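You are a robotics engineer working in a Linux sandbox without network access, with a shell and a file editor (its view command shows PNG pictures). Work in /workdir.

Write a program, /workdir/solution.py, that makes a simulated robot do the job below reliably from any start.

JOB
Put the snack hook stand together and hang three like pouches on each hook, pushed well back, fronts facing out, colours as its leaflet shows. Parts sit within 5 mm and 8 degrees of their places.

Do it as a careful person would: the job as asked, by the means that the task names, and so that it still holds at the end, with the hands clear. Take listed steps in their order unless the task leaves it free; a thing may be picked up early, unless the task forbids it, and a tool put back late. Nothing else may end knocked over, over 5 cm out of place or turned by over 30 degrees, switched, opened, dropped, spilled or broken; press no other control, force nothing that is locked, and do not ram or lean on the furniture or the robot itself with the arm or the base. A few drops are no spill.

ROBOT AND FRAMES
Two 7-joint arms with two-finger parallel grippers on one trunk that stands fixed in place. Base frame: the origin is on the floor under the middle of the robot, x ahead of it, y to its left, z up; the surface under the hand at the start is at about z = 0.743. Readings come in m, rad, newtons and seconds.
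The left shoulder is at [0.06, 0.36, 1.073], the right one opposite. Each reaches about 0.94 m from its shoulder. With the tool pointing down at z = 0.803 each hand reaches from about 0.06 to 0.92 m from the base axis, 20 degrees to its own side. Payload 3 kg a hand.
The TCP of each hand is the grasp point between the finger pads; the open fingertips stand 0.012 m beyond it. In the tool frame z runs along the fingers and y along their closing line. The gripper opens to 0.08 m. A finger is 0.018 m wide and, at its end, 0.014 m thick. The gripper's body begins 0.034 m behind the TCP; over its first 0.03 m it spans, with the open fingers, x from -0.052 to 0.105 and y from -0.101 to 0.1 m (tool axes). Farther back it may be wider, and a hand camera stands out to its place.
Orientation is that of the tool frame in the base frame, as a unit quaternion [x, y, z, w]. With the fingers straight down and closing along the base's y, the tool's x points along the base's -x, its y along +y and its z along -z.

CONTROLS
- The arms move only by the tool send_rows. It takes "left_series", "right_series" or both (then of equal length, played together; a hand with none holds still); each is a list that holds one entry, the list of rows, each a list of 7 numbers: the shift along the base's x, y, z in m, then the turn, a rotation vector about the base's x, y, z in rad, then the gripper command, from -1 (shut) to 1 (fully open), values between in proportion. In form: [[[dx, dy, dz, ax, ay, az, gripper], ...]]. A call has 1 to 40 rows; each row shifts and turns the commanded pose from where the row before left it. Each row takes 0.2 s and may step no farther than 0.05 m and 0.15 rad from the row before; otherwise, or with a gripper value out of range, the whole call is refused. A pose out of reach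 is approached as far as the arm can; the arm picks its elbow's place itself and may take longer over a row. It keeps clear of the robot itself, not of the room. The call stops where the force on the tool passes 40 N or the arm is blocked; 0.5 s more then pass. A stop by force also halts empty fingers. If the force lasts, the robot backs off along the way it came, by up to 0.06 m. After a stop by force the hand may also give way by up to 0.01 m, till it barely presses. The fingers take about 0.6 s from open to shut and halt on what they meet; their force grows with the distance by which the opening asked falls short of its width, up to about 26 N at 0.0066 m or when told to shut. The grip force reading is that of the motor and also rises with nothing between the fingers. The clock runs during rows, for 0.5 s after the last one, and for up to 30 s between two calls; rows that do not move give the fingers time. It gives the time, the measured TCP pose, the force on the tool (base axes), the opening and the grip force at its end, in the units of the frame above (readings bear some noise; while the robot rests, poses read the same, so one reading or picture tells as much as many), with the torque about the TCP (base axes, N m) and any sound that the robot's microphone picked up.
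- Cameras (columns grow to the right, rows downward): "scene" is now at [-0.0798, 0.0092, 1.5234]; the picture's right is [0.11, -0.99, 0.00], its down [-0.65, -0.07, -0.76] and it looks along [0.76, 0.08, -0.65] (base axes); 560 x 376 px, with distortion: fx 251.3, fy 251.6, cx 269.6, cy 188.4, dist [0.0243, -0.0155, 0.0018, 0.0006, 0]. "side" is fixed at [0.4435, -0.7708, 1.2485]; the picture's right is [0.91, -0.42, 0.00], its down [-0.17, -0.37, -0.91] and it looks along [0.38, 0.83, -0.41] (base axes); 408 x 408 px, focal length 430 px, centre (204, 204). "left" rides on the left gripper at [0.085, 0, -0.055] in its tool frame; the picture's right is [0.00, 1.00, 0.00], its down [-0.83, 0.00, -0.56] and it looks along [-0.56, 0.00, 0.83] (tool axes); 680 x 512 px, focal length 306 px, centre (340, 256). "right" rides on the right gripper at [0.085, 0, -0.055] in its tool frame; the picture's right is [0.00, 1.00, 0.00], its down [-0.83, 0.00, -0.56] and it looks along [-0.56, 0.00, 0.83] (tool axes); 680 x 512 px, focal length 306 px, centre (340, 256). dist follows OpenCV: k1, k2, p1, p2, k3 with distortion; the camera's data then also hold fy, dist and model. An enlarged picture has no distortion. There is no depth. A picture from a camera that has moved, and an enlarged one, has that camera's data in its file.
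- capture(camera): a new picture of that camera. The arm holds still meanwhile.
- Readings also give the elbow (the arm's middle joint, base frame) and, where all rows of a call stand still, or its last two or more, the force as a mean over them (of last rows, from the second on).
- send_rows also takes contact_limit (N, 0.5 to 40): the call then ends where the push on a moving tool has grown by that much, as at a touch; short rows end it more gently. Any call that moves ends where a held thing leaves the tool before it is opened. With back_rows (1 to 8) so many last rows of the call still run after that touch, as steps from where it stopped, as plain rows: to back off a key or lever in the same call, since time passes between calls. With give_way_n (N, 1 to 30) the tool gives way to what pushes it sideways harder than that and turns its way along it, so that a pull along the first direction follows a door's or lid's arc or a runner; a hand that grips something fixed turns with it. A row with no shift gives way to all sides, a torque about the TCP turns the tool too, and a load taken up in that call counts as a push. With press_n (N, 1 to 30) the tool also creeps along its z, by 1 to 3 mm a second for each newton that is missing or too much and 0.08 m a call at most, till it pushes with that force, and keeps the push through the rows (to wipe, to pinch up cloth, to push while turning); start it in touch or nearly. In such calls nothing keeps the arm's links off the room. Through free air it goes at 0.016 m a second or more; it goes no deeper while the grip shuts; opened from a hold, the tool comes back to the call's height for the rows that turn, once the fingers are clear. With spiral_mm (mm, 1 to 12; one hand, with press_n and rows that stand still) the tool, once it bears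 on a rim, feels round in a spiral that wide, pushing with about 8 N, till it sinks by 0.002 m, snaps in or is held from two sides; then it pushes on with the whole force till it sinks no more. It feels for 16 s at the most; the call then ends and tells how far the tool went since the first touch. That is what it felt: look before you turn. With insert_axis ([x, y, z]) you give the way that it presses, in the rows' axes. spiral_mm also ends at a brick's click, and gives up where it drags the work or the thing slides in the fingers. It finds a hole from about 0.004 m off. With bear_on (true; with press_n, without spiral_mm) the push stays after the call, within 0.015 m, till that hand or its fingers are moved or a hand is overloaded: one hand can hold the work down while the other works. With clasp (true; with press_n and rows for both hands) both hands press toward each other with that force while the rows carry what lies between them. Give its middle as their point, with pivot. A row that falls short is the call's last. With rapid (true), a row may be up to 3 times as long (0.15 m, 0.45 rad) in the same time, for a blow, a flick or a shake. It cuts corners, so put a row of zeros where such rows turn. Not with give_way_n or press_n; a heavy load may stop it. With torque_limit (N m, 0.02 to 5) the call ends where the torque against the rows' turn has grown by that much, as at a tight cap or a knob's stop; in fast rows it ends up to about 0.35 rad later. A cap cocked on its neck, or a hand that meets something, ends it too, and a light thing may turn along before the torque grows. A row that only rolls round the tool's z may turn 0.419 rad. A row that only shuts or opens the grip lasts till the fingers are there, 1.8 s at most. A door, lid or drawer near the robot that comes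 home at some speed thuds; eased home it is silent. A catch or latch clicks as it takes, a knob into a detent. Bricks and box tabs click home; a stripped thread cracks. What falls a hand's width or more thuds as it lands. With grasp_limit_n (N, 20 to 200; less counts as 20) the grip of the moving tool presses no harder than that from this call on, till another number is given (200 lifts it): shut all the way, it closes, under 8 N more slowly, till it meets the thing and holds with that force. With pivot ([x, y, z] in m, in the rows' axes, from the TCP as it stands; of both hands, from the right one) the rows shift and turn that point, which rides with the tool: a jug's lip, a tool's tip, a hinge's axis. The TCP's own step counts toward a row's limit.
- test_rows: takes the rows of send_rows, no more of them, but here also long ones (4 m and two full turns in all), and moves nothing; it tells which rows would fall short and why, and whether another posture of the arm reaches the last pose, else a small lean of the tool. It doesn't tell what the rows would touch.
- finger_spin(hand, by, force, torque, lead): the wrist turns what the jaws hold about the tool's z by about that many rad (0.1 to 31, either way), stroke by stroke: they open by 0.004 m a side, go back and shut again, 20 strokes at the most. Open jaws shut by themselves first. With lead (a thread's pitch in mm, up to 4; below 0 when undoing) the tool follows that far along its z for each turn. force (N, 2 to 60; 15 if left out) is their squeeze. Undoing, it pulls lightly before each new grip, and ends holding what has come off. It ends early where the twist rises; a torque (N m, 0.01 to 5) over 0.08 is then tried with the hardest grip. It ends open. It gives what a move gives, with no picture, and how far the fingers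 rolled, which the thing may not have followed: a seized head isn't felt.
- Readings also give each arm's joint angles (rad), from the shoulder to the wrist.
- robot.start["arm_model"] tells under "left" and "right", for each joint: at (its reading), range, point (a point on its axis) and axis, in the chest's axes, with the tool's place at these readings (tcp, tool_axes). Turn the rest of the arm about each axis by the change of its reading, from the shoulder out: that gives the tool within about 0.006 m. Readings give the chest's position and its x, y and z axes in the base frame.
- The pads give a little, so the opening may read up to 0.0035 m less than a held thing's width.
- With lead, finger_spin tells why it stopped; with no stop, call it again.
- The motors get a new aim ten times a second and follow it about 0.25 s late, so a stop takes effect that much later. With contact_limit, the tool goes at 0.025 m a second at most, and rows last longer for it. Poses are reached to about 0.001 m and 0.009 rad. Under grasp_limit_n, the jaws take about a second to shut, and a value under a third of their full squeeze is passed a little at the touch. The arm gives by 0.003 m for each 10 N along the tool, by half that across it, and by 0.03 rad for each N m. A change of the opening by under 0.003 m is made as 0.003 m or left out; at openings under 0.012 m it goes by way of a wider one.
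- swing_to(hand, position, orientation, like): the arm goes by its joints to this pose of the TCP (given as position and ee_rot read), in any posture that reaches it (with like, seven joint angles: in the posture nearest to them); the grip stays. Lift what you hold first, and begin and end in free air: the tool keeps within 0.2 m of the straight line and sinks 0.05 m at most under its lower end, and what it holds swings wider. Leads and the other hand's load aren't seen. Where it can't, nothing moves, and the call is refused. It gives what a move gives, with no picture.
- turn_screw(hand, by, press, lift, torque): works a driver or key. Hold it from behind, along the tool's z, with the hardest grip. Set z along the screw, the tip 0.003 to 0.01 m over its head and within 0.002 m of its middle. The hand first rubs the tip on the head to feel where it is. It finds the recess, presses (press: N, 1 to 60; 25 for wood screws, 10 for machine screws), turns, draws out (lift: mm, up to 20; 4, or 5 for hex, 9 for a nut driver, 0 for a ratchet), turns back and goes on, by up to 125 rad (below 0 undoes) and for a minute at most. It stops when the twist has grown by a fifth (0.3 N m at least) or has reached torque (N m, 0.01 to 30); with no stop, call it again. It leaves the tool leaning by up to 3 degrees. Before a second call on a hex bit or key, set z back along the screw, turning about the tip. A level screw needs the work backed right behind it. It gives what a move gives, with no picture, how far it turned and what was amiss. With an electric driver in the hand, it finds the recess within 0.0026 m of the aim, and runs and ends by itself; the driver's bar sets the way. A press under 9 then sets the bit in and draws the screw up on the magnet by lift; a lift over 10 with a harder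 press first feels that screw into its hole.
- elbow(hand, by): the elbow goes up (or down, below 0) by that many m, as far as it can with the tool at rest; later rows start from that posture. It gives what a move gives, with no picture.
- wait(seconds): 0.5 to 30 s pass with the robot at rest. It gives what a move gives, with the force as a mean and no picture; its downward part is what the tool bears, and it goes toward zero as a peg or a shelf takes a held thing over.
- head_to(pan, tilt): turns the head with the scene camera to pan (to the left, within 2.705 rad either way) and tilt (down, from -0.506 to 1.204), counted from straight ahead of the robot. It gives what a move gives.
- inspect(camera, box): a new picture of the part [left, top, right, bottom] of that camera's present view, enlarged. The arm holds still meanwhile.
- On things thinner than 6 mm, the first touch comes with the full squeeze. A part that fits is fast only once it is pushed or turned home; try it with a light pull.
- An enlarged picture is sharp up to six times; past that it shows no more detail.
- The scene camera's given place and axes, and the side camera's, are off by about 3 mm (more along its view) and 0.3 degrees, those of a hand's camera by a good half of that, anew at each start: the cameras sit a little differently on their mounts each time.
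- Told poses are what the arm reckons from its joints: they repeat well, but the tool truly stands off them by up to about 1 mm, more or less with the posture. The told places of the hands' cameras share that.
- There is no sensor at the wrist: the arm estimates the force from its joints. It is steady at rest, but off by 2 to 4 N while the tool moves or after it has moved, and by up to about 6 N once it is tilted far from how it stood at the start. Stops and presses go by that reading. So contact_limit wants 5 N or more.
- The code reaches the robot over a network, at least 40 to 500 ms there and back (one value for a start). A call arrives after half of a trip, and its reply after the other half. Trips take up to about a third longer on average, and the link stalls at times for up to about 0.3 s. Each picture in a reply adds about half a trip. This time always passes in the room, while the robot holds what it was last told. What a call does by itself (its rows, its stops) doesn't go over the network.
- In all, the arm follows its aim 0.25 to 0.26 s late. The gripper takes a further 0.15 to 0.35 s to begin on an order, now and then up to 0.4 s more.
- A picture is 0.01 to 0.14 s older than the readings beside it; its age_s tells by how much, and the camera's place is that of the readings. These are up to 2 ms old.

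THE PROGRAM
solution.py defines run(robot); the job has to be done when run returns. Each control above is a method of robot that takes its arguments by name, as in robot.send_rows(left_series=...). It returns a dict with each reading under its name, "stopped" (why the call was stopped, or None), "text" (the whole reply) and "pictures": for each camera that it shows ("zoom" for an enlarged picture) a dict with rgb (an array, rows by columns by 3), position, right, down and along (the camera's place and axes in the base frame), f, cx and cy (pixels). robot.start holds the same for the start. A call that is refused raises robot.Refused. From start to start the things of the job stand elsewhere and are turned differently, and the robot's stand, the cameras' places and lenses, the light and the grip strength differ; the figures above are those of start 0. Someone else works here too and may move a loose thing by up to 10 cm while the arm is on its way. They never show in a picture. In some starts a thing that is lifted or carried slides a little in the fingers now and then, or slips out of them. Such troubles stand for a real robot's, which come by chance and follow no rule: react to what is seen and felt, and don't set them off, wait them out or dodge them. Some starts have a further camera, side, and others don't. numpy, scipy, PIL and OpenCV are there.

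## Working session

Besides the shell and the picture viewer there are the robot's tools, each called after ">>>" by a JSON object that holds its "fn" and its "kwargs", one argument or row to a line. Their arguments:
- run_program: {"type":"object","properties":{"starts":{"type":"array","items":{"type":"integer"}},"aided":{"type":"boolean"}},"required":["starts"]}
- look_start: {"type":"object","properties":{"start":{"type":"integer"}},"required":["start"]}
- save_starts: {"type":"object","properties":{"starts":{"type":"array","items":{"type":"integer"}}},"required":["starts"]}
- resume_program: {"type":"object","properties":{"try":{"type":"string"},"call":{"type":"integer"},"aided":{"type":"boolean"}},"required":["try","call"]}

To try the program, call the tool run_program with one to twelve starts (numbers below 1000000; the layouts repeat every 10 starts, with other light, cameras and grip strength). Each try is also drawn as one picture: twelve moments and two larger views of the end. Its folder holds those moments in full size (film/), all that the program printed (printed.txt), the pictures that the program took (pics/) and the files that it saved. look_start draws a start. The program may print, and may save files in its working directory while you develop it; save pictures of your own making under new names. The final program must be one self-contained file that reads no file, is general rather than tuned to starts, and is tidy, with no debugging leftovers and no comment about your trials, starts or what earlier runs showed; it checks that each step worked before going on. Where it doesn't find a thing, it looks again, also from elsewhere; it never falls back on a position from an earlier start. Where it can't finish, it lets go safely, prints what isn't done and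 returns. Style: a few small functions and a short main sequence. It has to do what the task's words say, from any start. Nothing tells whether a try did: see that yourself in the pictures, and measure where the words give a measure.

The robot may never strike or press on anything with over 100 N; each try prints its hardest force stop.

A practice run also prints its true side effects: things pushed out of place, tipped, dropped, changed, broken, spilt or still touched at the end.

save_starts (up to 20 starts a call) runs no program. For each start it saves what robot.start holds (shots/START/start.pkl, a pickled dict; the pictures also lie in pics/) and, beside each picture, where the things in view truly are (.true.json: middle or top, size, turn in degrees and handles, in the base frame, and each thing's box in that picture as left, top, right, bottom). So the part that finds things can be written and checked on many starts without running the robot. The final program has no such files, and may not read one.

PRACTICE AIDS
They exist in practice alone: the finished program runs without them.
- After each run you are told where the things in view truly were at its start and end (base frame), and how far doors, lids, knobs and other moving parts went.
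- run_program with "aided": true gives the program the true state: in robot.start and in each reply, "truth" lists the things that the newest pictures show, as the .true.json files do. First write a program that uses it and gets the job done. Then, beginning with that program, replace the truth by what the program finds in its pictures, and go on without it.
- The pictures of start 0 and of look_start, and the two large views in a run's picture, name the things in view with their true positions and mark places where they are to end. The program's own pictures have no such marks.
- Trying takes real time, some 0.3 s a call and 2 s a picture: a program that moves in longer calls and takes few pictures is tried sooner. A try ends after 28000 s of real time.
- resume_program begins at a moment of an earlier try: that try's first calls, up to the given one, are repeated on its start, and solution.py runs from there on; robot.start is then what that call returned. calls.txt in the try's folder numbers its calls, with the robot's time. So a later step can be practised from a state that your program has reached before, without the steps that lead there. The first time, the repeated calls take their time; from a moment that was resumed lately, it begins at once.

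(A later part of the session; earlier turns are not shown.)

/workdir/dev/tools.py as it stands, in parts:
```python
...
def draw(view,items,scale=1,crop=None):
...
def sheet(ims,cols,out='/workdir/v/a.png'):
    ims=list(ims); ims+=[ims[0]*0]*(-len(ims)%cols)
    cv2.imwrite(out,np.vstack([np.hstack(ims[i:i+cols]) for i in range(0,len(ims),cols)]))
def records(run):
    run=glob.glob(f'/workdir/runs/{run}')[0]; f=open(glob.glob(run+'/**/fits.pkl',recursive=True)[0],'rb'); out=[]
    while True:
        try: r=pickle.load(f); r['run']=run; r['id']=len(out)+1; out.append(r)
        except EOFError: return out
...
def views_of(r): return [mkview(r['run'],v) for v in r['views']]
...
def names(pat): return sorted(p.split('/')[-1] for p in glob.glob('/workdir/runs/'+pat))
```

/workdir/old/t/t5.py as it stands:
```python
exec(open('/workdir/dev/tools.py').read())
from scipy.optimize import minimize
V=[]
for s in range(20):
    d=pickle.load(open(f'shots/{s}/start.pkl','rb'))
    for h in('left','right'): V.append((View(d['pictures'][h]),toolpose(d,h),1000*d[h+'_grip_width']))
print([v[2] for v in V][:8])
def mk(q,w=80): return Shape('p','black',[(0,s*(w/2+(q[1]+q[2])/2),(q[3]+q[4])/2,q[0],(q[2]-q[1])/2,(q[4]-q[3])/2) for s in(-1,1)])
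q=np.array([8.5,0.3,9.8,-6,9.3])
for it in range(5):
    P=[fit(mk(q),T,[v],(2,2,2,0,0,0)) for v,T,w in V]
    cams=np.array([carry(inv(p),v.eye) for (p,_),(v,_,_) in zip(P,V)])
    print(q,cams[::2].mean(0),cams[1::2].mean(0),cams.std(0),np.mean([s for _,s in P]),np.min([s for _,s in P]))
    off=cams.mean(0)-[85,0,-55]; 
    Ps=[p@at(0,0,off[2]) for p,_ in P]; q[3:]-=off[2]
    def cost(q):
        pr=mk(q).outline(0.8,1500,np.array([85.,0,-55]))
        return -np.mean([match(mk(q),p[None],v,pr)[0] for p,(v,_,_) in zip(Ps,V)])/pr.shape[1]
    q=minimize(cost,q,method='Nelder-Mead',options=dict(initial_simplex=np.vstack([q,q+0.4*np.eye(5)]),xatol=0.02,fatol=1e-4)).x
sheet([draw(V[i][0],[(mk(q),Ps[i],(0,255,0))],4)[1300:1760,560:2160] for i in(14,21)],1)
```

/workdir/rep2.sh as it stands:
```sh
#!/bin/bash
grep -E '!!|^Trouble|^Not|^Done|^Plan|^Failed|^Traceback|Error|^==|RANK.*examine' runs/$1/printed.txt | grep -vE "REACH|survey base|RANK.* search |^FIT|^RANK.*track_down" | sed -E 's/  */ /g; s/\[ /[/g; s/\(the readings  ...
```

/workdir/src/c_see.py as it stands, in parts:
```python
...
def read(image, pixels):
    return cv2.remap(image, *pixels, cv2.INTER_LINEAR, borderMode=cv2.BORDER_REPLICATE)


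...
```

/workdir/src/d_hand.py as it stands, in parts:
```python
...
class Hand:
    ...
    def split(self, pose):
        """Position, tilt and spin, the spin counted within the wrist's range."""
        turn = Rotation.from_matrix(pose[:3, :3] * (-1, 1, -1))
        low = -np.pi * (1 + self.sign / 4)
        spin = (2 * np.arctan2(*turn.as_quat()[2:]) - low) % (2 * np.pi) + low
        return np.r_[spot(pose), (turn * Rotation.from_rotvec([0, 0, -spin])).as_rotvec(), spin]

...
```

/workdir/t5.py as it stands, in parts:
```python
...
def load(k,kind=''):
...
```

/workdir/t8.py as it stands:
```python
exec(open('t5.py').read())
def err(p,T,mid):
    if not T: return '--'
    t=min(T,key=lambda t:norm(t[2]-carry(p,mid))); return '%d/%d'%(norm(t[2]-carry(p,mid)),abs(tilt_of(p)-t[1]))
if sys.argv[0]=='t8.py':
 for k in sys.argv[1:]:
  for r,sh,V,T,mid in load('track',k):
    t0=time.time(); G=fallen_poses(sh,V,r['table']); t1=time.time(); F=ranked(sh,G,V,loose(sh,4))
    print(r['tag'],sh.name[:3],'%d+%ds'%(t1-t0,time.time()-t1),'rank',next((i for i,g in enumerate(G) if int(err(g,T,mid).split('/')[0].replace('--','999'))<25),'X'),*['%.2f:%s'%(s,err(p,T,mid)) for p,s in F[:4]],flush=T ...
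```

>>> {"fn": "run_program", "kwargs": {
  "starts": [60,62,65,67],
  "aided": true
}}

```text
start 60: the program ran to its end; ended at 1336 s after 612 calls; force stops 1, the hardest at 40 N; side effects: none; picture: runs/032_start60/film.png
truly, at the start (base frame, m): hook stand base middle [0.741, 0.129, 0.768], turned -91.0 degrees; square upright middle [0.65, 0.613, 0.861], turned -79.0 degrees; square upright middle [0.662, 0.554, 0.861], turned -79.0 degrees; cross bar middle [0.913, 0.341, 0.765], turned -104.0 degrees; display hook middle [0.67, 0.424, 0.782], turned -57.0 degrees; pea snack pouch middle [0.733, -0.219, 0.81], turned -81.0 degrees; pea snack pouch middle [0.798, -0.284, 0.81], turned -81.0 degrees; pea snack pouch middle [0.831, -0.131, 0.81], turned -81.0 degrees; display hook middle [0.697, 0.382, 0.782], turned -57.0 degrees; haw sweet pouch middle [0.743, -0.292, 0.81], turned -81.0 degrees; haw sweet pouch middle [0.776, -0.139, 0.81], turned -81.0 degrees; haw sweet pouch middle [0.841, -0.203, 0.81], turned -81.0 degrees; display hook middle [0.725, 0.34, 0.782], turned -57.0 degrees; peanut snack pouch middle [0.722, -0.147, 0.81], turned -81.0 degrees; peanut snack pouch middle [0.787, -0.211, 0.81], turned -81.0 degrees; peanut snack pouch middle [0.852, -0.276, 0.81], turned -81.0 degrees
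truly, at the end (base frame, m): hook stand base middle [0.722, 0.115, 0.768], turned -90.0 degrees; square upright middle [0.772, 0.249, 0.857], turned -1.0 degrees; square upright middle [0.771, -0.021, 0.857], turned 180.0 degrees; cross bar middle [0.771, 0.115, 0.949], turned -90.0 degrees; display hook middle [0.67, 0.423, 0.782], turned -57.0 degrees; pea snack pouch middle [0.733, -0.219, 0.81], turned -81.0 degrees; pea snack pouch middle [0.798, -0.284, 0.81], turned -81.0 degrees; pea snack pouch middle [0.831, -0.131, 0.81], turned -81.0 degrees; display hook middle [0.697, 0.381, 0.782], turned -57.0 degrees; haw sweet pouch middle [0.743, -0.292, 0.81], turned -81.0 degrees; haw sweet pouch middle [0.776, -0.139, 0.81], turned -81.0 degrees; haw sweet pouch middle [0.841, -0.203, 0.81], turned -81.0 degrees; display hook middle [0.675, 0.158, 0.768], turned -80.0 degrees; peanut snack pouch middle [0.722, -0.147, 0.81], turned -81.0 degrees; peanut snack pouch middle [0.787, -0.211, 0.81], turned -81.0 degrees; peanut snack pouch middle [0.852, -0.276, 0.81], turned -81.0 degrees

start 62: the program ran to its end; ended at 1801 s after 1466 calls; force stops 1, the hardest at 54 N; side effects: none; picture: runs/032_start62/film.png
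truly, at the start (base frame, m): hook stand base middle [0.719, 0.016, 0.756], turned -89.0 degrees; square upright middle [0.813, 0.467, 0.849], turned -110.0 degrees; square upright middle [0.792, 0.41, 0.849], turned -110.0 degrees; cross bar middle [0.918, 0.356, 0.753], turned -84.0 degrees; display hook middle [0.751, 0.322, 0.77], turned -100.0 degrees; pea snack pouch middle [0.769, -0.284, 0.798], turned -115.0 degrees; pea snack pouch middle [0.787, -0.374, 0.798], turned -115.0 degrees; pea snack pouch middle [0.899, -0.265, 0.798], turned -115.0 degrees; display hook middle [0.743, 0.273, 0.77], turned -100.0 degrees; haw sweet pouch middle [0.738, -0.35, 0.798], turned -115.0 degrees; haw sweet pouch middle [0.849, -0.241, 0.798], turned -115.0 degrees; haw sweet pouch middle [0.868, -0.331, 0.798], turned -115.0 degrees; display hook middle [0.735, 0.224, 0.77], turned -100.0 degrees; peanut snack pouch middle [0.799, -0.218, 0.798], turned -115.0 degrees; peanut snack pouch middle [0.818, -0.307, 0.798], turned -115.0 degrees; peanut snack pouch middle [0.837, -0.397, 0.798], turned -115.0 degrees
truly, at the end (base frame, m): hook stand base middle [0.72, 0.015, 0.756], turned -90.0 degrees; square upright middle [0.769, 0.15, 0.845], turned -90.0 degrees; square upright middle [0.771, -0.12, 0.845], turned 90.0 degrees; cross bar middle [0.77, 0.015, 0.937], turned -90.0 degrees; display hook middle [0.652, 0.226, 0.744], turned -120.0 degrees; pea snack pouch middle [0.769, -0.284, 0.798], turned -115.0 degrees; pea snack pouch middle [0.787, -0.374, 0.798], turned -115.0 degrees; pea snack pouch middle [0.899, -0.265, 0.798], turned -115.0 degrees; display hook middle [0.72, 0.015, 0.935], turned -90.0 degrees; haw sweet pouch middle [0.738, -0.35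, 0.798], turned -115.0 degrees; haw sweet pouch middle [0.849, -0.241, 0.798], turned -115.0 degrees; haw sweet pouch middle [0.868, -0.331, 0.798], turned -115.0 degrees; display hook middle [0.721, -0.066, 0.935], turned -90.0 degrees; peanut snack pouch middle [0.799, -0.218, 0.798], turned -115.0 degrees; peanut snack pouch middle [0.818, -0.307, 0.798], turned -115.0 degrees; peanut snack pouch middle [0.837, -0.397, 0.798], turned -115.0 degrees

start 65: the program ran to its end; ended at 323 s after 162 calls; force stops 0; side effects: none; picture: runs/032_start65/film.png
truly, at the start (base frame, m): hook stand base middle [0.751, 0.128, 0.749], turned -84.0 degrees; square upright middle [0.538, 0.449, 0.842], turned -72.0 degrees; square upright middle [0.556, 0.392, 0.842], turned -72.0 degrees; cross bar middle [0.876, 0.328, 0.746], turned -70.0 degrees; display hook middle [0.697, 0.419, 0.764], turned -70.0 degrees; pea snack pouch middle [0.69, -0.236, 0.791], turned -84.0 degrees; pea snack pouch middle [0.752, -0.303, 0.791], turned -84.0 degrees; pea snack pouch middle [0.793, -0.153, 0.791], turned -84.0 degrees; display hook middle [0.714, 0.372, 0.764], turned -70.0 degrees; haw sweet pouch middle [0.697, -0.308, 0.791], turned -84.0 degrees; haw sweet pouch middle [0.738, -0.158, 0.791], turned -84.0 degrees; haw sweet pouch middle [0.8, -0.226, 0.791], turned -84.0 degrees; display hook middle [0.73, 0.325, 0.764], turned -70.0 degrees; peanut snack pouch middle [0.684, -0.163, 0.791], turned -84.0 degrees; peanut snack pouch middle [0.745, -0.231, 0.791], turned -84.0 degrees; peanut snack pouch middle [0.806, -0.298, 0.791], turned -84.0 degrees
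truly, at the end (base frame, m): hook stand base middle [0.744, 0.086, 0.749], turned -89.0 degrees; square upright middle [0.538, 0.449, 0.842], turned -72.0 degrees; square upright middle [0.857, -0.131, 0.738], turned -117.0 degrees; cross bar middle [0.876, 0.328, 0.746], turned -70.0 degrees; display hook middle [0.697, 0.419, 0.764], turned -70.0 degrees; pea snack pouch middle [0.69, -0.236, 0.791], turned -84.0 degrees; pea snack pouch middle [0.751, -0.304, 0.791], turned -84.0 degrees; pea snack pouch middle [0.792, -0.153, 0.791], turned -84.0 degrees; display hook middle [0.714, 0.372, 0.764], turned -70.0 degrees; haw sweet pouch middle [0.697, -0.309, 0.791], turned -84.0 degrees; haw sweet pouch middle [0.738, -0.16, 0.791], turned -82.0 degrees; haw sweet pouch middle [0.799, -0.226, 0.791], turned -84.0 degrees; display hook middle [0.73, 0.325, 0.764], turned -70.0 degrees; peanut snack pouch middle [0.683, -0.164, 0.791], turned -84.0 degrees; peanut snack pouch middle [0.744, -0.231, 0.791], turned -84.0 degrees; peanut snack pouch middle [0.806, -0.298, 0.791], turned -84.0 degrees

start 67: the program ran to its end; ended at 995 s after 747 calls; force stops 0; side effects: none; picture: runs/032_start67/film.png
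truly, at the start (base frame, m): hook stand base middle [0.713, 0.061, 0.76], turned -73.0 degrees; square upright middle [0.71, 0.561, 0.853], turned -83.0 degrees; square upright middle [0.718, 0.502, 0.853], turned -83.0 degrees; cross bar middle [0.926, 0.33, 0.757], turned -92.0 degrees; display hook middle [0.669, 0.372, 0.774], turned -94.0 degrees; pea snack pouch middle [0.716, -0.286, 0.802], turned -91.0 degrees; pea snack pouch middle [0.769, -0.36, 0.802], turned -91.0 degrees; pea snack pouch middle [0.828, -0.216, 0.802], turned -91.0 degrees; display hook middle [0.665, 0.323, 0.774], turned -94.0 degrees; haw sweet pouch middle [0.714, -0.359, 0.802], turned -91.0 degrees; haw sweet pouch middle [0.773, -0.215, 0.802], turned -91.0 degrees; haw sweet pouch middle [0.826, -0.289, 0.802], turned -91.0 degrees; display hook middle [0.662, 0.273, 0.774], turned -94.0 degrees; peanut snack pouch middle [0.718, -0.213, 0.802], turned -91.0 degrees; peanut snack pouch middle [0.771, -0.288, 0.802], turned -91.0 degrees; peanut snack pouch middle [0.824, -0.362, 0.802], turned -91.0 degrees
truly, at the end (base frame, m): hook stand base middle [0.714, 0.061, 0.76], turned -73.0 degrees; square upright middle [0.723, 0.205, 0.849], turned -73.0 degrees; square upright middle [0.8, -0.054, 0.849], turned -73.0 degrees; cross bar middle [0.762, 0.076, 0.941], turned 107.0 degrees; display hook middle [0.669, 0.372, 0.774], turned -94.0 degrees; pea snack pouch middle [0.716, -0.286, 0.802], turned -91.0 degrees; pea snack pouch middle [0.769, -0.36, 0.802], turned -91.0 degrees; pea snack pouch middle [0.828, -0.216, 0.802], turned -91.0 degrees; display hook middle [0.665, 0.323, 0.774], turned -94.0 degrees; haw sweet pouch middle [0.714, -0.359, 0.802],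 turned -91.0 degrees; haw sweet pouch middle [0.773, -0.215, 0.802], turned -91.0 degrees; haw sweet pouch middle [0.826, -0.289, 0.802], turned -91.0 degrees; display hook middle [0.659, 0.057, 0.752], turned -127.0 degrees; peanut snack pouch middle [0.718, -0.213, 0.802], turned -91.0 degrees; peanut snack pouch middle [0.771, -0.288, 0.802], turned -91.0 degrees; peanut snack pouch middle [0.824, -0.362, 0.802], turned -91.0 degrees
```

```bash
cd /workdir && for s in 60 62 65 67; do echo "#### $s"; ./rep2.sh 032_start$s | grep -vE "^== (find|read|draw)"; done
```

```text
#### 60
== the right upright #162 311s
 #177 340s L mount/fetch/travel n20 p[709 93 1000 ] INJ
Plan #205 24s upright right w16 from [705 80 19] tilt 90 tool 32 -> [677 114] yaw 29 tilt 89 tool 0
T: the grasp missed the upright
Plan #239 9s upright left w16 from [712 81 14] tilt 89 tool 44 -> [677 114] yaw 29 tilt 0 tool 45
== bringing the cross bar within reach #296 620s
Plan #308 8s cross bar left w35 from [914 341 13] tilt 0 tool 27 -> [677 114] yaw 0 tilt 0 tool 27
 #319 681s L shift/put_down/travel n30 p[811 242 898] INJ
RANK 63 sightings cross bar 1s 0.82 0.81 0.52 0.42 0.40 at [838 272 803 42 -3 -169] errc[0 0 -4] tilt 168/11 yaw -137/43 !!OFF
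RANK 64 sightings cross bar 1s 0.88 0.75 0.42 0.42 0.28 at [835 276 776 -137 1 -10] err[0 2 0 -0 1 -10] tilt 11 !!OFF
RANK 65 sightings cross bar 2s 0.88 0.86 0.75 0.75 0.35 at [835 276 775 -137 1 -10] err[0 2 -0 -0 1 -10] tilt 11 !!OFF
RANK 66 sightings cross bar 2s 0.88 0.86 0.75 0.75 0.35 at [835 276 776 -137 1 -10] err[0 2 -0 -0 1 -10] tilt 11 !!OFF
== the left upright #339 719s
 #354 756s L mount/fetch/travel n13 p[717 276 1000] INJ
Plan #375 10s upright left w16 from [698 302 29] tilt 98 tool 45 -> [677 114] yaw 59 tilt 0 tool 54
== the cross bar #431 926s
Plan #433 2s cross bar left w5 from [837 274 41] tilt 10 tool 7 -> [677 114] yaw 59 tilt 0 tool 17
 #450 962s L shift/put_down/travel n8 p[608 154 1019] INJ
Plan #471 9s cross bar left w23 from [710 157 11] tilt 72 tool 36 -> [677 114] yaw -120 tilt 0 tool 36
 #481 1032s L shift/take/grip n3 p[597 230 777]: the force on the tool passed its limit at 40 N 
T: stopped in row 1 (left hand): the force on the tool passed its limit at 40 N 
Plan #506 9s cross bar left w23 from [711 155 11] tilt 72 tool 36 -> [677 114] yaw -120 tilt 0 tool 36
== the right hook #560 1206s
 #576 1233s L mount/fetch/travel n12 p[725 61 1018] INJ
RANK 109 sightings hook 3s 0.70 0.67 0.54 0.43 0.35 at [982 -177 842 -78 -2 -91] errc[305 -284 72] tilt 91/3 yaw 156/9 !!OFF
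RANK 110 sightings hook 3s 0.46 0.44 0.39 0.38 0.36 at [888 34 753 107 -1 179] errc[229 -171 -24] tilt 177/3 yaw -72/9 !!OFF
RANK 111 sightings hook 3s 0.48 0.46 0.43 0.43 0.42 at [890 30 752 106 -0 99] errc[237 -172 -17] tilt 99/3 yaw -76/9 !!OFF
RANK 112 sightings hook 3s 0.49 0.47 0.46 0.46 0.43 at [890 28 753 107 -1 -173] errc[229 -177 -24] tilt 173/3 yaw -71/9 !!OFF
RANK 113 sightings hook 2s 0.57 0.55 0.47 0.37 0.36 at [974 -56 853 15 -58 137] errc[280 -225 39] tilt 112/3 yaw 156/9 !!OFF
RANK 114 sightings hook 2s 0.59 0.52 0.51 0.51 0.51 at [913 -208 824 -122 -50 13] errc[256 -333 22] tilt 52/3 yaw -112/9 !!OFF
RANK 115 sightings hook 2s 0.59 0.50 0.48 0.48 0.45 at [912 -211 827 -113 -46 7] errc[252 -332 28] tilt 46/3 yaw -108/9 !!OFF
T: the hook lies where it cannot be gripped
Failed the right hook
Not done: time cap
#### 62
== the right upright #30 29s
 #46 59s L mount/fetch/travel n18 p[721 -120 988] INJ
Plan #68 11s upright right w16 from [739 -161 12] tilt 86 tool 4 -> [675 15] yaw 0 tilt 89 tool 0
Plan #210 66s upright right w16 from [675 16 15] tilt 89 tool 44 -> [675 15] yaw -59 tilt 0 tool 45
== bringing the cross bar within reach #266 286s
Plan #276 8s cross bar left w35 from [917 357 13] tilt 0 tool 27 -> [675 15] yaw 0 tilt 0 tool 27
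 #289 332s L shift/put_down/travel n7 p[916 357 1007] INJ
Plan #313 8s cross bar left w35 from [921 360 14] tilt 0 tool 27 -> [674 16] yaw 0 tilt 0 tool 27
== the left upright #339 437s
 #361 479s L mount_upright/mount/seat n19 p[766 151 954] INJ
== the cross bar #381 514s
 #398 550s L mount_bar/mount/seat n3 p[769 15 979] INJ
Plan #455 40s cross bar right w35 from [669 13 19] tilt 87 tool 38 -> [674 15] yaw 90 tilt 89 tool 36
Plan #484 9s cross bar right w23 from [675 17 12] tilt 92 tool 38 -> [674 15] yaw 90 tilt 0 tool 53
== the right hook #538 785s
 #555 807s L mount/fetch/travel n6 p[783 218 1007] INJ
RANK 85 sightings hook 4s 0.77 0.74 0.61 0.51 0.49 at [787 212 767 -10 -4 -177] errc[5 -0 -14] tilt 175/2 yaw 170/-10 !!OFF
RANK 86 sightings hook 5s 0.77 0.73 0.57 0.56 0.49 at [787 212 767 -10 -3 -178] errc[5 -1 -14 ] tilt 175/2 yaw 170/-10 !!OFF
Plan #579 14s hook left w11 from [739 221 26] tilt 159 tool 16 -> [675 15] yaw -89 tilt 89 tool 54
Plan #683 47s hook right w11 from [674 14 16] tilt 90 tool 36 -> [675 15] yaw 60 tilt 0 tool 54
Plan #802 49s hook right w11 from [678 15 11] tilt 2 tool 35 -> [675 15] yaw 60 tilt 0 tool 36
RANK 95 sightings hook 2s 0.82 0.82 0.50 0.46 0.30 at [700 58 765 58 -3 176] errc[2 1 -2] tilt 174/3 yaw -121/59 !!OFF
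Plan #832 12s hook right w11 from [675 16 25] tilt 165 tool 39 -> [675 15] yaw -59 tilt 89 tool 36
RANK 96 sightings hook 2s 0.69 0.58 0.45 0.44 0.42 at [713 -27 756 -60 -3 -173] errc[13 -2 -6] tilt 172/90 yaw 120/29 !!OFF
T: the hook would not stand up
Plan #958 40s hook right w11 from [685 21 15] tilt 73 tool 38 -> [674 15] yaw 60 tilt 0 tool 36
== the middle hook #1010 1262s
 #1032 1297s L mount_hook/mount/seat n3 p[769 16 990] INJ
RANK 114 sightings hook 3s 0.89 0.69 0.62 0.37 0.27 at [769 16 946 0 -12 -5] err[1 1 -0 1 1 -5] tilt 14 !!OFF
Plan #1264 79s hook right w11 from [722 15 199] tilt 15 tool 15 -> [674 15] yaw 90 tilt 0 tool 0
 #1296 1453s L fetch/pick/travel n1 p[673 26 871]: the force on the tool passed its limit at 54 N 
T: stopped in row 1 (left hand): the force on the tool passed its limit at 54 N 
== the left hook #1328 1501s
 #1348 1535s L mount/fetch/travel n8 p[731 123 1008] INJ
RANK 135 sightings hook 3s 0.63 0.62 0.61 0.57 0.55 at [609 209 737 163 5 -4] errc[-11 -3 6] tilt 7/90 yaw 164/-106 !!OFF
Plan #1369 11s hook left w3 from [668 193 5] tilt 87 tool 5 -> [660 225] yaw 59 tilt 89 tool 0
RANK 138 sightings hook 3s 0.71 0.70 0.67 0.65 0.63 at [682 267 750 60 -6 -77] errc[-0 1 2] tilt 77/90 yaw 33/-29 !!OFF
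RANK 139 sightings hook 3s 0.71 0.70 0.68 0.65 0.64 at [627 170 738 -119 6 63] errc[-5 -9 3] tilt 63/90 yaw -132/-29 !!OFF
Plan #1397 10s hook left w11 from [652 213 6] tilt 63 tool 36 -> [660 225] yaw 59 tilt 0 tool 27
T: the grasp missed the hook
RANK 142 sightings hook 3s 0.76 0.76 0.71 0.61 0.25 at [623 167 737 -122 6 69] errc[-8 -12 1] tilt 69/90 yaw -138/-29 !!OFF
RANK 143 sightings hook 2s 0.70 0.67 0.55 0.44 0.34 at [690 280 752 59 -5 119] errc[19 7 -0] tilt 118/90 yaw -129/-29 !!OFF
RANK 144 sightings hook 3s 0.71 0.70 0.70 0.67 0.66 at [628 173 740 -119 5 -115] errc[7 -12 -2] tilt 115/90 yaw 49/-29 !!OFF
RANK 145 sightings hook 3s 0.71 0.69 0.68 0.67 0.66 at [627 171 741 -120 4 -117] errc[6 -14 -2] tilt 117/90 yaw 52/-29 !!OFF
Plan #1431 11s hook left w11 from [652 214 7] tilt 117 tool 10 -> [660 225] yaw 89 tilt 89 tool 18
T: the grasp missed the hook
RANK 150 sightings hook 3s 0.76 0.74 0.70 0.70 0.70 at [683 266 749 60 -5 -79] errc[-0 1 1] tilt 79/90 yaw 31/-29 !!OFF
RANK 151 sightings hook 3s 0.76 0.74 0.71 0.71 0.70 at [683 266 749 60 -5 -76 ] errc[-0 1 2] tilt 76/90 yaw 37/-29 !!OFF
Plan #1464 8s hook left w11 from [659 224 7] tilt 76 tool 31 -> [660 225] yaw 119 tilt 0 tool 44
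Not done: time cap
#### 65
== the right upright #61 87s
 #76 112s L mount_upright/mount/seat n3 p[796 -46 981] INJ
RANK 26 sightings upright 3s 0.48 0.32 0.26 0.23 0.13 at [907 -58 592 36 -38 -17] errc[-15 62 -71 ] tilt 41/90 yaw 24/-27 !!OFF
RANK 27 sightings upright 1s 0.33 0.24 0.22 0.18 0.17 at [898 -123 598 41 -22 -37 ] errc[-22 32 -65] tilt 42/90 yaw 25/-27 !!OFF
RANK 28 sightings upright 2s 0.28 0.27 0.22 0.20 0.20 at [835 -49 670 -149 42 -1] errc[-79 45 6 ] tilt 42/90 yaw -148/-27 !!OFF
RANK 29 sightings upright 2s 0.33 0.32 0.30 0.30 0.22 at [720 -121 817 37 -42 175] errc[-78 44 5] tilt 137/90 yaw -145/-27 !!OFF
Plan #97 25s upright right w16 from [779 -87 13] tilt 41 tool 7 -> [698 86] yaw -58 tilt 0 tool 35
T: the grasp missed the upright
RANK 32 sightings upright 2s 0.39 0.27 0.25 0.25 0.22 at [889 -57 622 -65 -12 42] errc[-35 60 -43] tilt 43/90 yaw -54/-27 !!OFF
RANK 33 sightings upright 2s 0.35 0.29 0.20 0.18 0.14 at [898 -117 590 70 -0 -41] errc[-20 35 -72] tilt 41/90 yaw 69/-27 !!OFF
RANK 34 sightings upright 2s 0.25 0.25 0.25 0.24 0.21 at [893 -141 686 -41 -49 13] errc[-34 20 11] tilt 50/90 yaw -30/-27 !!OFF
RANK 35 sightings upright 2s 0.25 0.25 0.25 0.24 0.21 at [893 -141 686 -41 -49 13] errc[-34 20 11] tilt 50/90 yaw -30/-27 !!OFF
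RANK 36 sightings upright 1s 0.35 0.32 0.27 0.23 0.13 at [855 -34 640 130 6 -42] errc[-57 59 -24] tilt 42/90 yaw 136/-27 !!OFF
RANK 37 sightings upright 1s 0.24 0.23 0.23 0.22 0.20 at [829 -42 672 -157 42 -9] errc[-82 47 7] tilt 43/90 yaw -150/-27 !!OFF
RANK 38 sightings upright 2s 0.27 0.24 0.24 0.23 0.21 at [721 -124 816 126 0 137] errc[-81 45 4] tilt 137/90 yaw -52/-27 !!OFF
RANK 39 sightings upright 1s 0.10 0.06 0.06 0.04 0.03 at [823 -16 670 66 -42 -14] errc[-82 64 4 ] tilt 44/90 yaw 56/-27 !!OFF
RANK 41 sightings upright 1s 0.37 0.34 0.31 0.27 0.22 at [836 -71 600 143 8 -16 ] errc[-48 45 -42] tilt 17/90 yaw 145/-27 !!OFF
RANK 42 sightings upright 2s 0.37 0.37 0.36 0.36 0.34 at [941 -182 728 55 -31 -87] errc[0 3 -5] tilt 87/90 yaw -29/-27 !!OFF
RANK 43 sightings upright 2s 0.37 0.37 0.36 0.36 0.34 at [941 -182 728 55 -31 -87] errc[0 3 -5] tilt 87/90 yaw -29/-27 !!OFF
T: the upright lies where it cannot be gripped
Failed the right upright
Not done: time cap
#### 67
== the right upright #32 31s
 #48 60s L mount_upright/mount/seat n3 p[796 -54 992] INJ
RANK 24 sightings upright 2s 0.44 0.44 0.29 0.28 0.18 at [779 -58 748 -54 -0 0] err[-0 1 -0 15 -0 0] tilt 0 !!OFF
RANK 25 sightings upright 2s 0.50 0.49 0.44 0.44 0.39 at [779 -58 749 122 0 -0] err[-0 2 -0 12 0 -0] tilt 0 !!OFF
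RANK 26 sightings upright 2s 0.44 0.43 0.43 0.42 0.39 at [779 -58 748 122 0 -0] err[-0 2 -0 12 0 -0] tilt 0 !!OFF
== bringing the cross bar within reach #95 150s
Plan #105 8s cross bar left w35 from [924 329 11] tilt 0 tool 26 -> [667 48] yaw 16 tilt 0 tool 27
 #118 199s L shift/put_down/travel n31 p[734 120 891] INJ
RANK 39 sightings cross bar 2s 0.86 0.86 0.76 0.33 0.29 at [775 139 742 116 -2 2 ] err[-0 -1 -4 -0 -2 2 ] tilt 2 !!OFF
RANK 40 sightings cross bar 1s 0.75 0.74 0.74 0.66 0.58 at [776 140 741 -63 2 -2] err[-1 -0 -5 -0 2 -2] tilt 2 !!OFF
RANK 41 sightings cross bar 1s 0.75 0.75 0.66 0.64 0.29 at [776 140 741 -63 2 -2] err[-1 -0 -5 -0 2 -2] tilt 2 !!OFF
RANK 42 sightings cross bar 1s 0.75 0.75 0.66 0.64 0.28 at [776 140 741 -63 2 -2] err[-1 -0 -5 -0 2 -2] tilt 2 !!OFF
Plan #140 6s cross bar left w35 from [777 141 15] tilt 3 tool 3 -> [667 48] yaw 16 tilt 0 tool 0
== the left upright #168 290s
 #181 322s L mount/fetch/travel n13 p[681 303 994 ] INJ
RANK 49 sightings upright 2s 0.65 0.56 0.56 0.54 0.39 at [700 451 717 19 -0 0] err[0 0 -24 10 -0 0] tilt 0 !!OFF
== the cross bar #229 405s
 #252 438s L mount_bar/mount/seat n13 p[758 73 949] INJ
== the right hook #274 477s
 #290 510s L mount/fetch/travel n10 p[732 -16 1011] INJ
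Plan #319 11s hook left w28 from [664 62 10] tilt 89 tool 16 -> [667 48] yaw 76 tilt 89 tool 8
Plan #355 12s hook right w11 from [668 48 14] tilt 90 tool 37 -> [667 48] yaw -133 tilt 0 tool 53
RANK 80 sightings hook 2s 0.74 0.63 0.55 0.38 0.16 at [716 106 769 48 -9 -43] errc[14 25 3] tilt 43/9 yaw 39/-131 !!OFF
RANK 81 sightings hook 3s 0.79 0.76 0.73 0.73 0.63 at [713 103 769 48 -9 132] errc[21 16 -8] tilt 131/9 yaw -141/-131 !!OFF
RANK 82 sightings hook 3s 0.78 0.77 0.74 0.72 0.66 at [712 102 769 49 -10 132] errc[20 15 -8] tilt 131/9 yaw -141/-131 !!OFF
Plan #466 37s hook right w3 from [681 66 20] tilt 110 tool 22 -> [667 48] yaw 16 tilt 89 tool 0
T: the grasp missed the hook
RANK 85 sightings hook 3s 0.58 0.41 0.34 0.32 0.30 at [630 11 746 -132 8 -1] err[-3 -2 -17 -0 17 -1] tilt 9 !!OFF
RANK 86 sightings hook 3s 0.73 0.69 0.65 0.58 0.56 at [634 10 746 -131 8 -32] errc[4 -3 -3] tilt 33/9 yaw -125/-131 !!OFF
RANK 87 sightings hook 3s 0.73 0.73 0.68 0.68 0.62 at [635 9 746 -129 10 -38] errc[4 -3 -3] tilt 39/9 yaw -121/-131 !!OFF
RANK 88 sightings hook 4s 0.73 0.72 0.70 0.65 0.63 at [635 9 746 -129 10 -40 ] errc[4 -3 -3] tilt 41/9 yaw -121/-131 !!OFF
Plan #518 16s hook right w11 from [666 47 14] tilt 41 tool 16 -> [668 48] yaw -133 tilt 0 tool 27
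RANK 89 sightings hook 2s 0.69 0.34 0.30 0.26 0.21 at [638 10 760 -129 -9 153] errc[1 -1 -7] tilt 152/90 yaw 45/-37 !!OFF
RANK 90 sightings hook 3s 1.00 0.90 0.86 0.76 0.61 at [712 103 749 53 0 115] errc[22 8 -5 ] tilt 115/90 yaw -125/-37 !!OFF
RANK 91 sightings hook 3s 1.07 0.87 0.84 0.72 0.59 at [709 100 750 53 0 118] errc[19 4 -5] tilt 118/90 yaw -125/-37 !!OFF
Plan #586 30s hook right w3 from [679 60 10] tilt 96 tool 6 -> [668 48] yaw 16 tilt 89 tool 0
T: the grasp missed the hook
RANK 94 sightings hook 2s 0.40 0.27 0.27 0.25 0.12 at [637 27 797 -134 -33 -115] errc[9 -3 15] tilt 110/90 yaw 95/-34 !!OFF
RANK 95 sightings hook 2s 0.67 0.67 0.47 0.24 0.18 at [635 6 752 -123 0 -160] errc[4 -8 -6] tilt 160/90 yaw 56/-34 !!OFF
RANK 96 sightings hook 2s 0.60 0.59 0.47 0.27 0.25 at [640 9 745 -121 4 -171 ] errc[6 -3 -9] tilt 169/90 yaw 57/-34 !!OFF
RANK 97 sightings hook 3s 1.02 0.71 0.66 0.50 0.49 at [704 106 747 54 5 -158 ] errc[11 11 -8 ] tilt 157/90 yaw -127/-34 !!OFF
RANK 98 sightings hook 2s 0.94 0.80 0.69 0.58 0.57 at [705 109 750 55 0 114] errc[22 9 -4] tilt 114/90 yaw -123/-34 !!OFF
Plan #735 51s hook right w3 from [678 69 10] tilt 92 tool 8 -> [667 49] yaw 16 tilt 89 tool 8
 #747 995s R make_ready/shift/rise n5 p[689 84 777]: the held thing left the tool
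Failed the right hook
Not done: time cap
```

```bash
cd /workdir && cat > t16.py <<'E'
exec(open('t5.py').read())
def add(k,run,ids):
    out=pickle.load(open(k+'.pkl','rb')); R=records(run)
    for i in ids:
        r=R[i-1]; V=views_of(r)
        for v,w in zip(r['views'],V): v['meta']=dict(v['meta'],rgb=np.round(w.rgb*v['white']).astype(np.uint8))
        r['tag']='%s:%d'%(run.split('start')[1],i); out=[o for o in out if o['tag']!=r['tag']]+[r]; print(r['tag'],end=' ')
    pickle.dump(out,open(k+'.pkl','wb'))
for run in names(sys.argv[1]):
    R=records(run); seen=set(); ids=dict(track=[],exam=[])
    for r in R:
        if r['kind']=='ranked' and r['who'][-1]=='sightings' and sys.argv[2] in r['shape'][0] and r['views'][0]['n'] not in seen:
            seen.add(r['views'][0]['n']); ids['track' if r['who'][-2]=='track_down' else 'exam'].append(r['id'])
    for k in ids: print(k,end=' '); add(k,run,ids[k])
    print()
E
python t16.py '032_*' hook; cat > t11.py <<'E'
exec(open('t8.py').read())
ims=[]
for r,sh,V,T,mid in load(sys.argv[1],sys.argv[2]):
    for v in (V+V)[:3]:
        v.screens=[]; ims.append(cv2.resize(draw(v,[(sh,r['found'][0][0],(0,255,0))]),(476,358),interpolation=cv2.INTER_AREA))
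sheet(ims,3)
E
python t11.py exam '62:137 67:80 67:89 62:141'; grep -E "^Trouble|^==" runs/032_start60/printed.txt | head -6; grep -E "FIT.*(survey|slide_base|rake)" runs/032_start60/printed.txt | head -16 | cut -c1-75
```

```text
track 60:109 exam 60:110 60:113 
track 62:83 62:114 62:133 62:142 62:148 exam 62:84 62:87 62:90 62:93 62:96 62:101 62:115 62:118 62:134 62:137 62:143 62:149 
track exam 
track 67:73 67:85 67:94 67:95 exam 67:74 67:77 67:80 67:86 67:89 67:96 
== finding the base #0 0s
== reading the leaflet #21 30s
== finding the parts #23 33s
== drawing the base within reach #31 36s
== the right upright #162 311s
Trouble with the right upright: the upright slipped out of the fingers
FIT 4 survey base 0.93 at [740.9 127.9 749.9  -1.5   0.    0. ] d [-3.8  0.
FIT 6 survey base 0.92 at [741.4 127.9 749.   -1.5   0.    0. ] d [-0.  0. 
FIT 18 slide_base base 0.64 at [741.9 129.  749.   -1.2   0.    0. ] d [0.4
FIT 20 survey base 0.92 at [746.7 138.8 749.   -2.2   0.    0. ] d [ 0. -0.
FIT 21 slide_base base 0.69 at [747.4 139.6 749.   -1.9   0.    0. ] d [0.6
FIT 23 survey base 0.92 at [751.1 144.1 749.   -2.1   0.    0. ] d [-0.   0
FIT 24 slide_base base 0.65 at [751.9 144.9 749.   -1.9   0.    0. ] d [0.8
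FIT 26 survey base 0.93 at [745.8 138.8 749.   -3.9   0.    0. ] d [ 0.  0.
FIT 27 slide_base base 0.70 at [745.8 140.  749.   -3.8   0.    0. ] d [-0.
FIT 29 survey base 0.91 at [729.7 124.6 749.   -3.7   0.    0. ] d [-0. -0.
FIT 30 slide_base base 0.66 at [729.7 126.4 749.   -3.7   0.    0. ] d [-0.
FIT 32 survey base 0.92 at [722.1 113.7 749.   -0.6   0.    0. ] d [ 0.  0.
FIT 34 survey base 0.92 at [722.1 113.7 749.   -0.6   0.    0. ] d [-0. -0.
FIT 37 survey base 0.92 at [722.  113.8 749.   -0.7   0.    0. ] d [-0.  0.
FIT 43 survey base 0.91 at [722.  113.4 749.   -0.7   0.    0. ] d [-0. -0.
FIT 62 survey base 0.87 at [721.5 113.4 749.   -0.7   0.    0. ] d [-0. -0.
```

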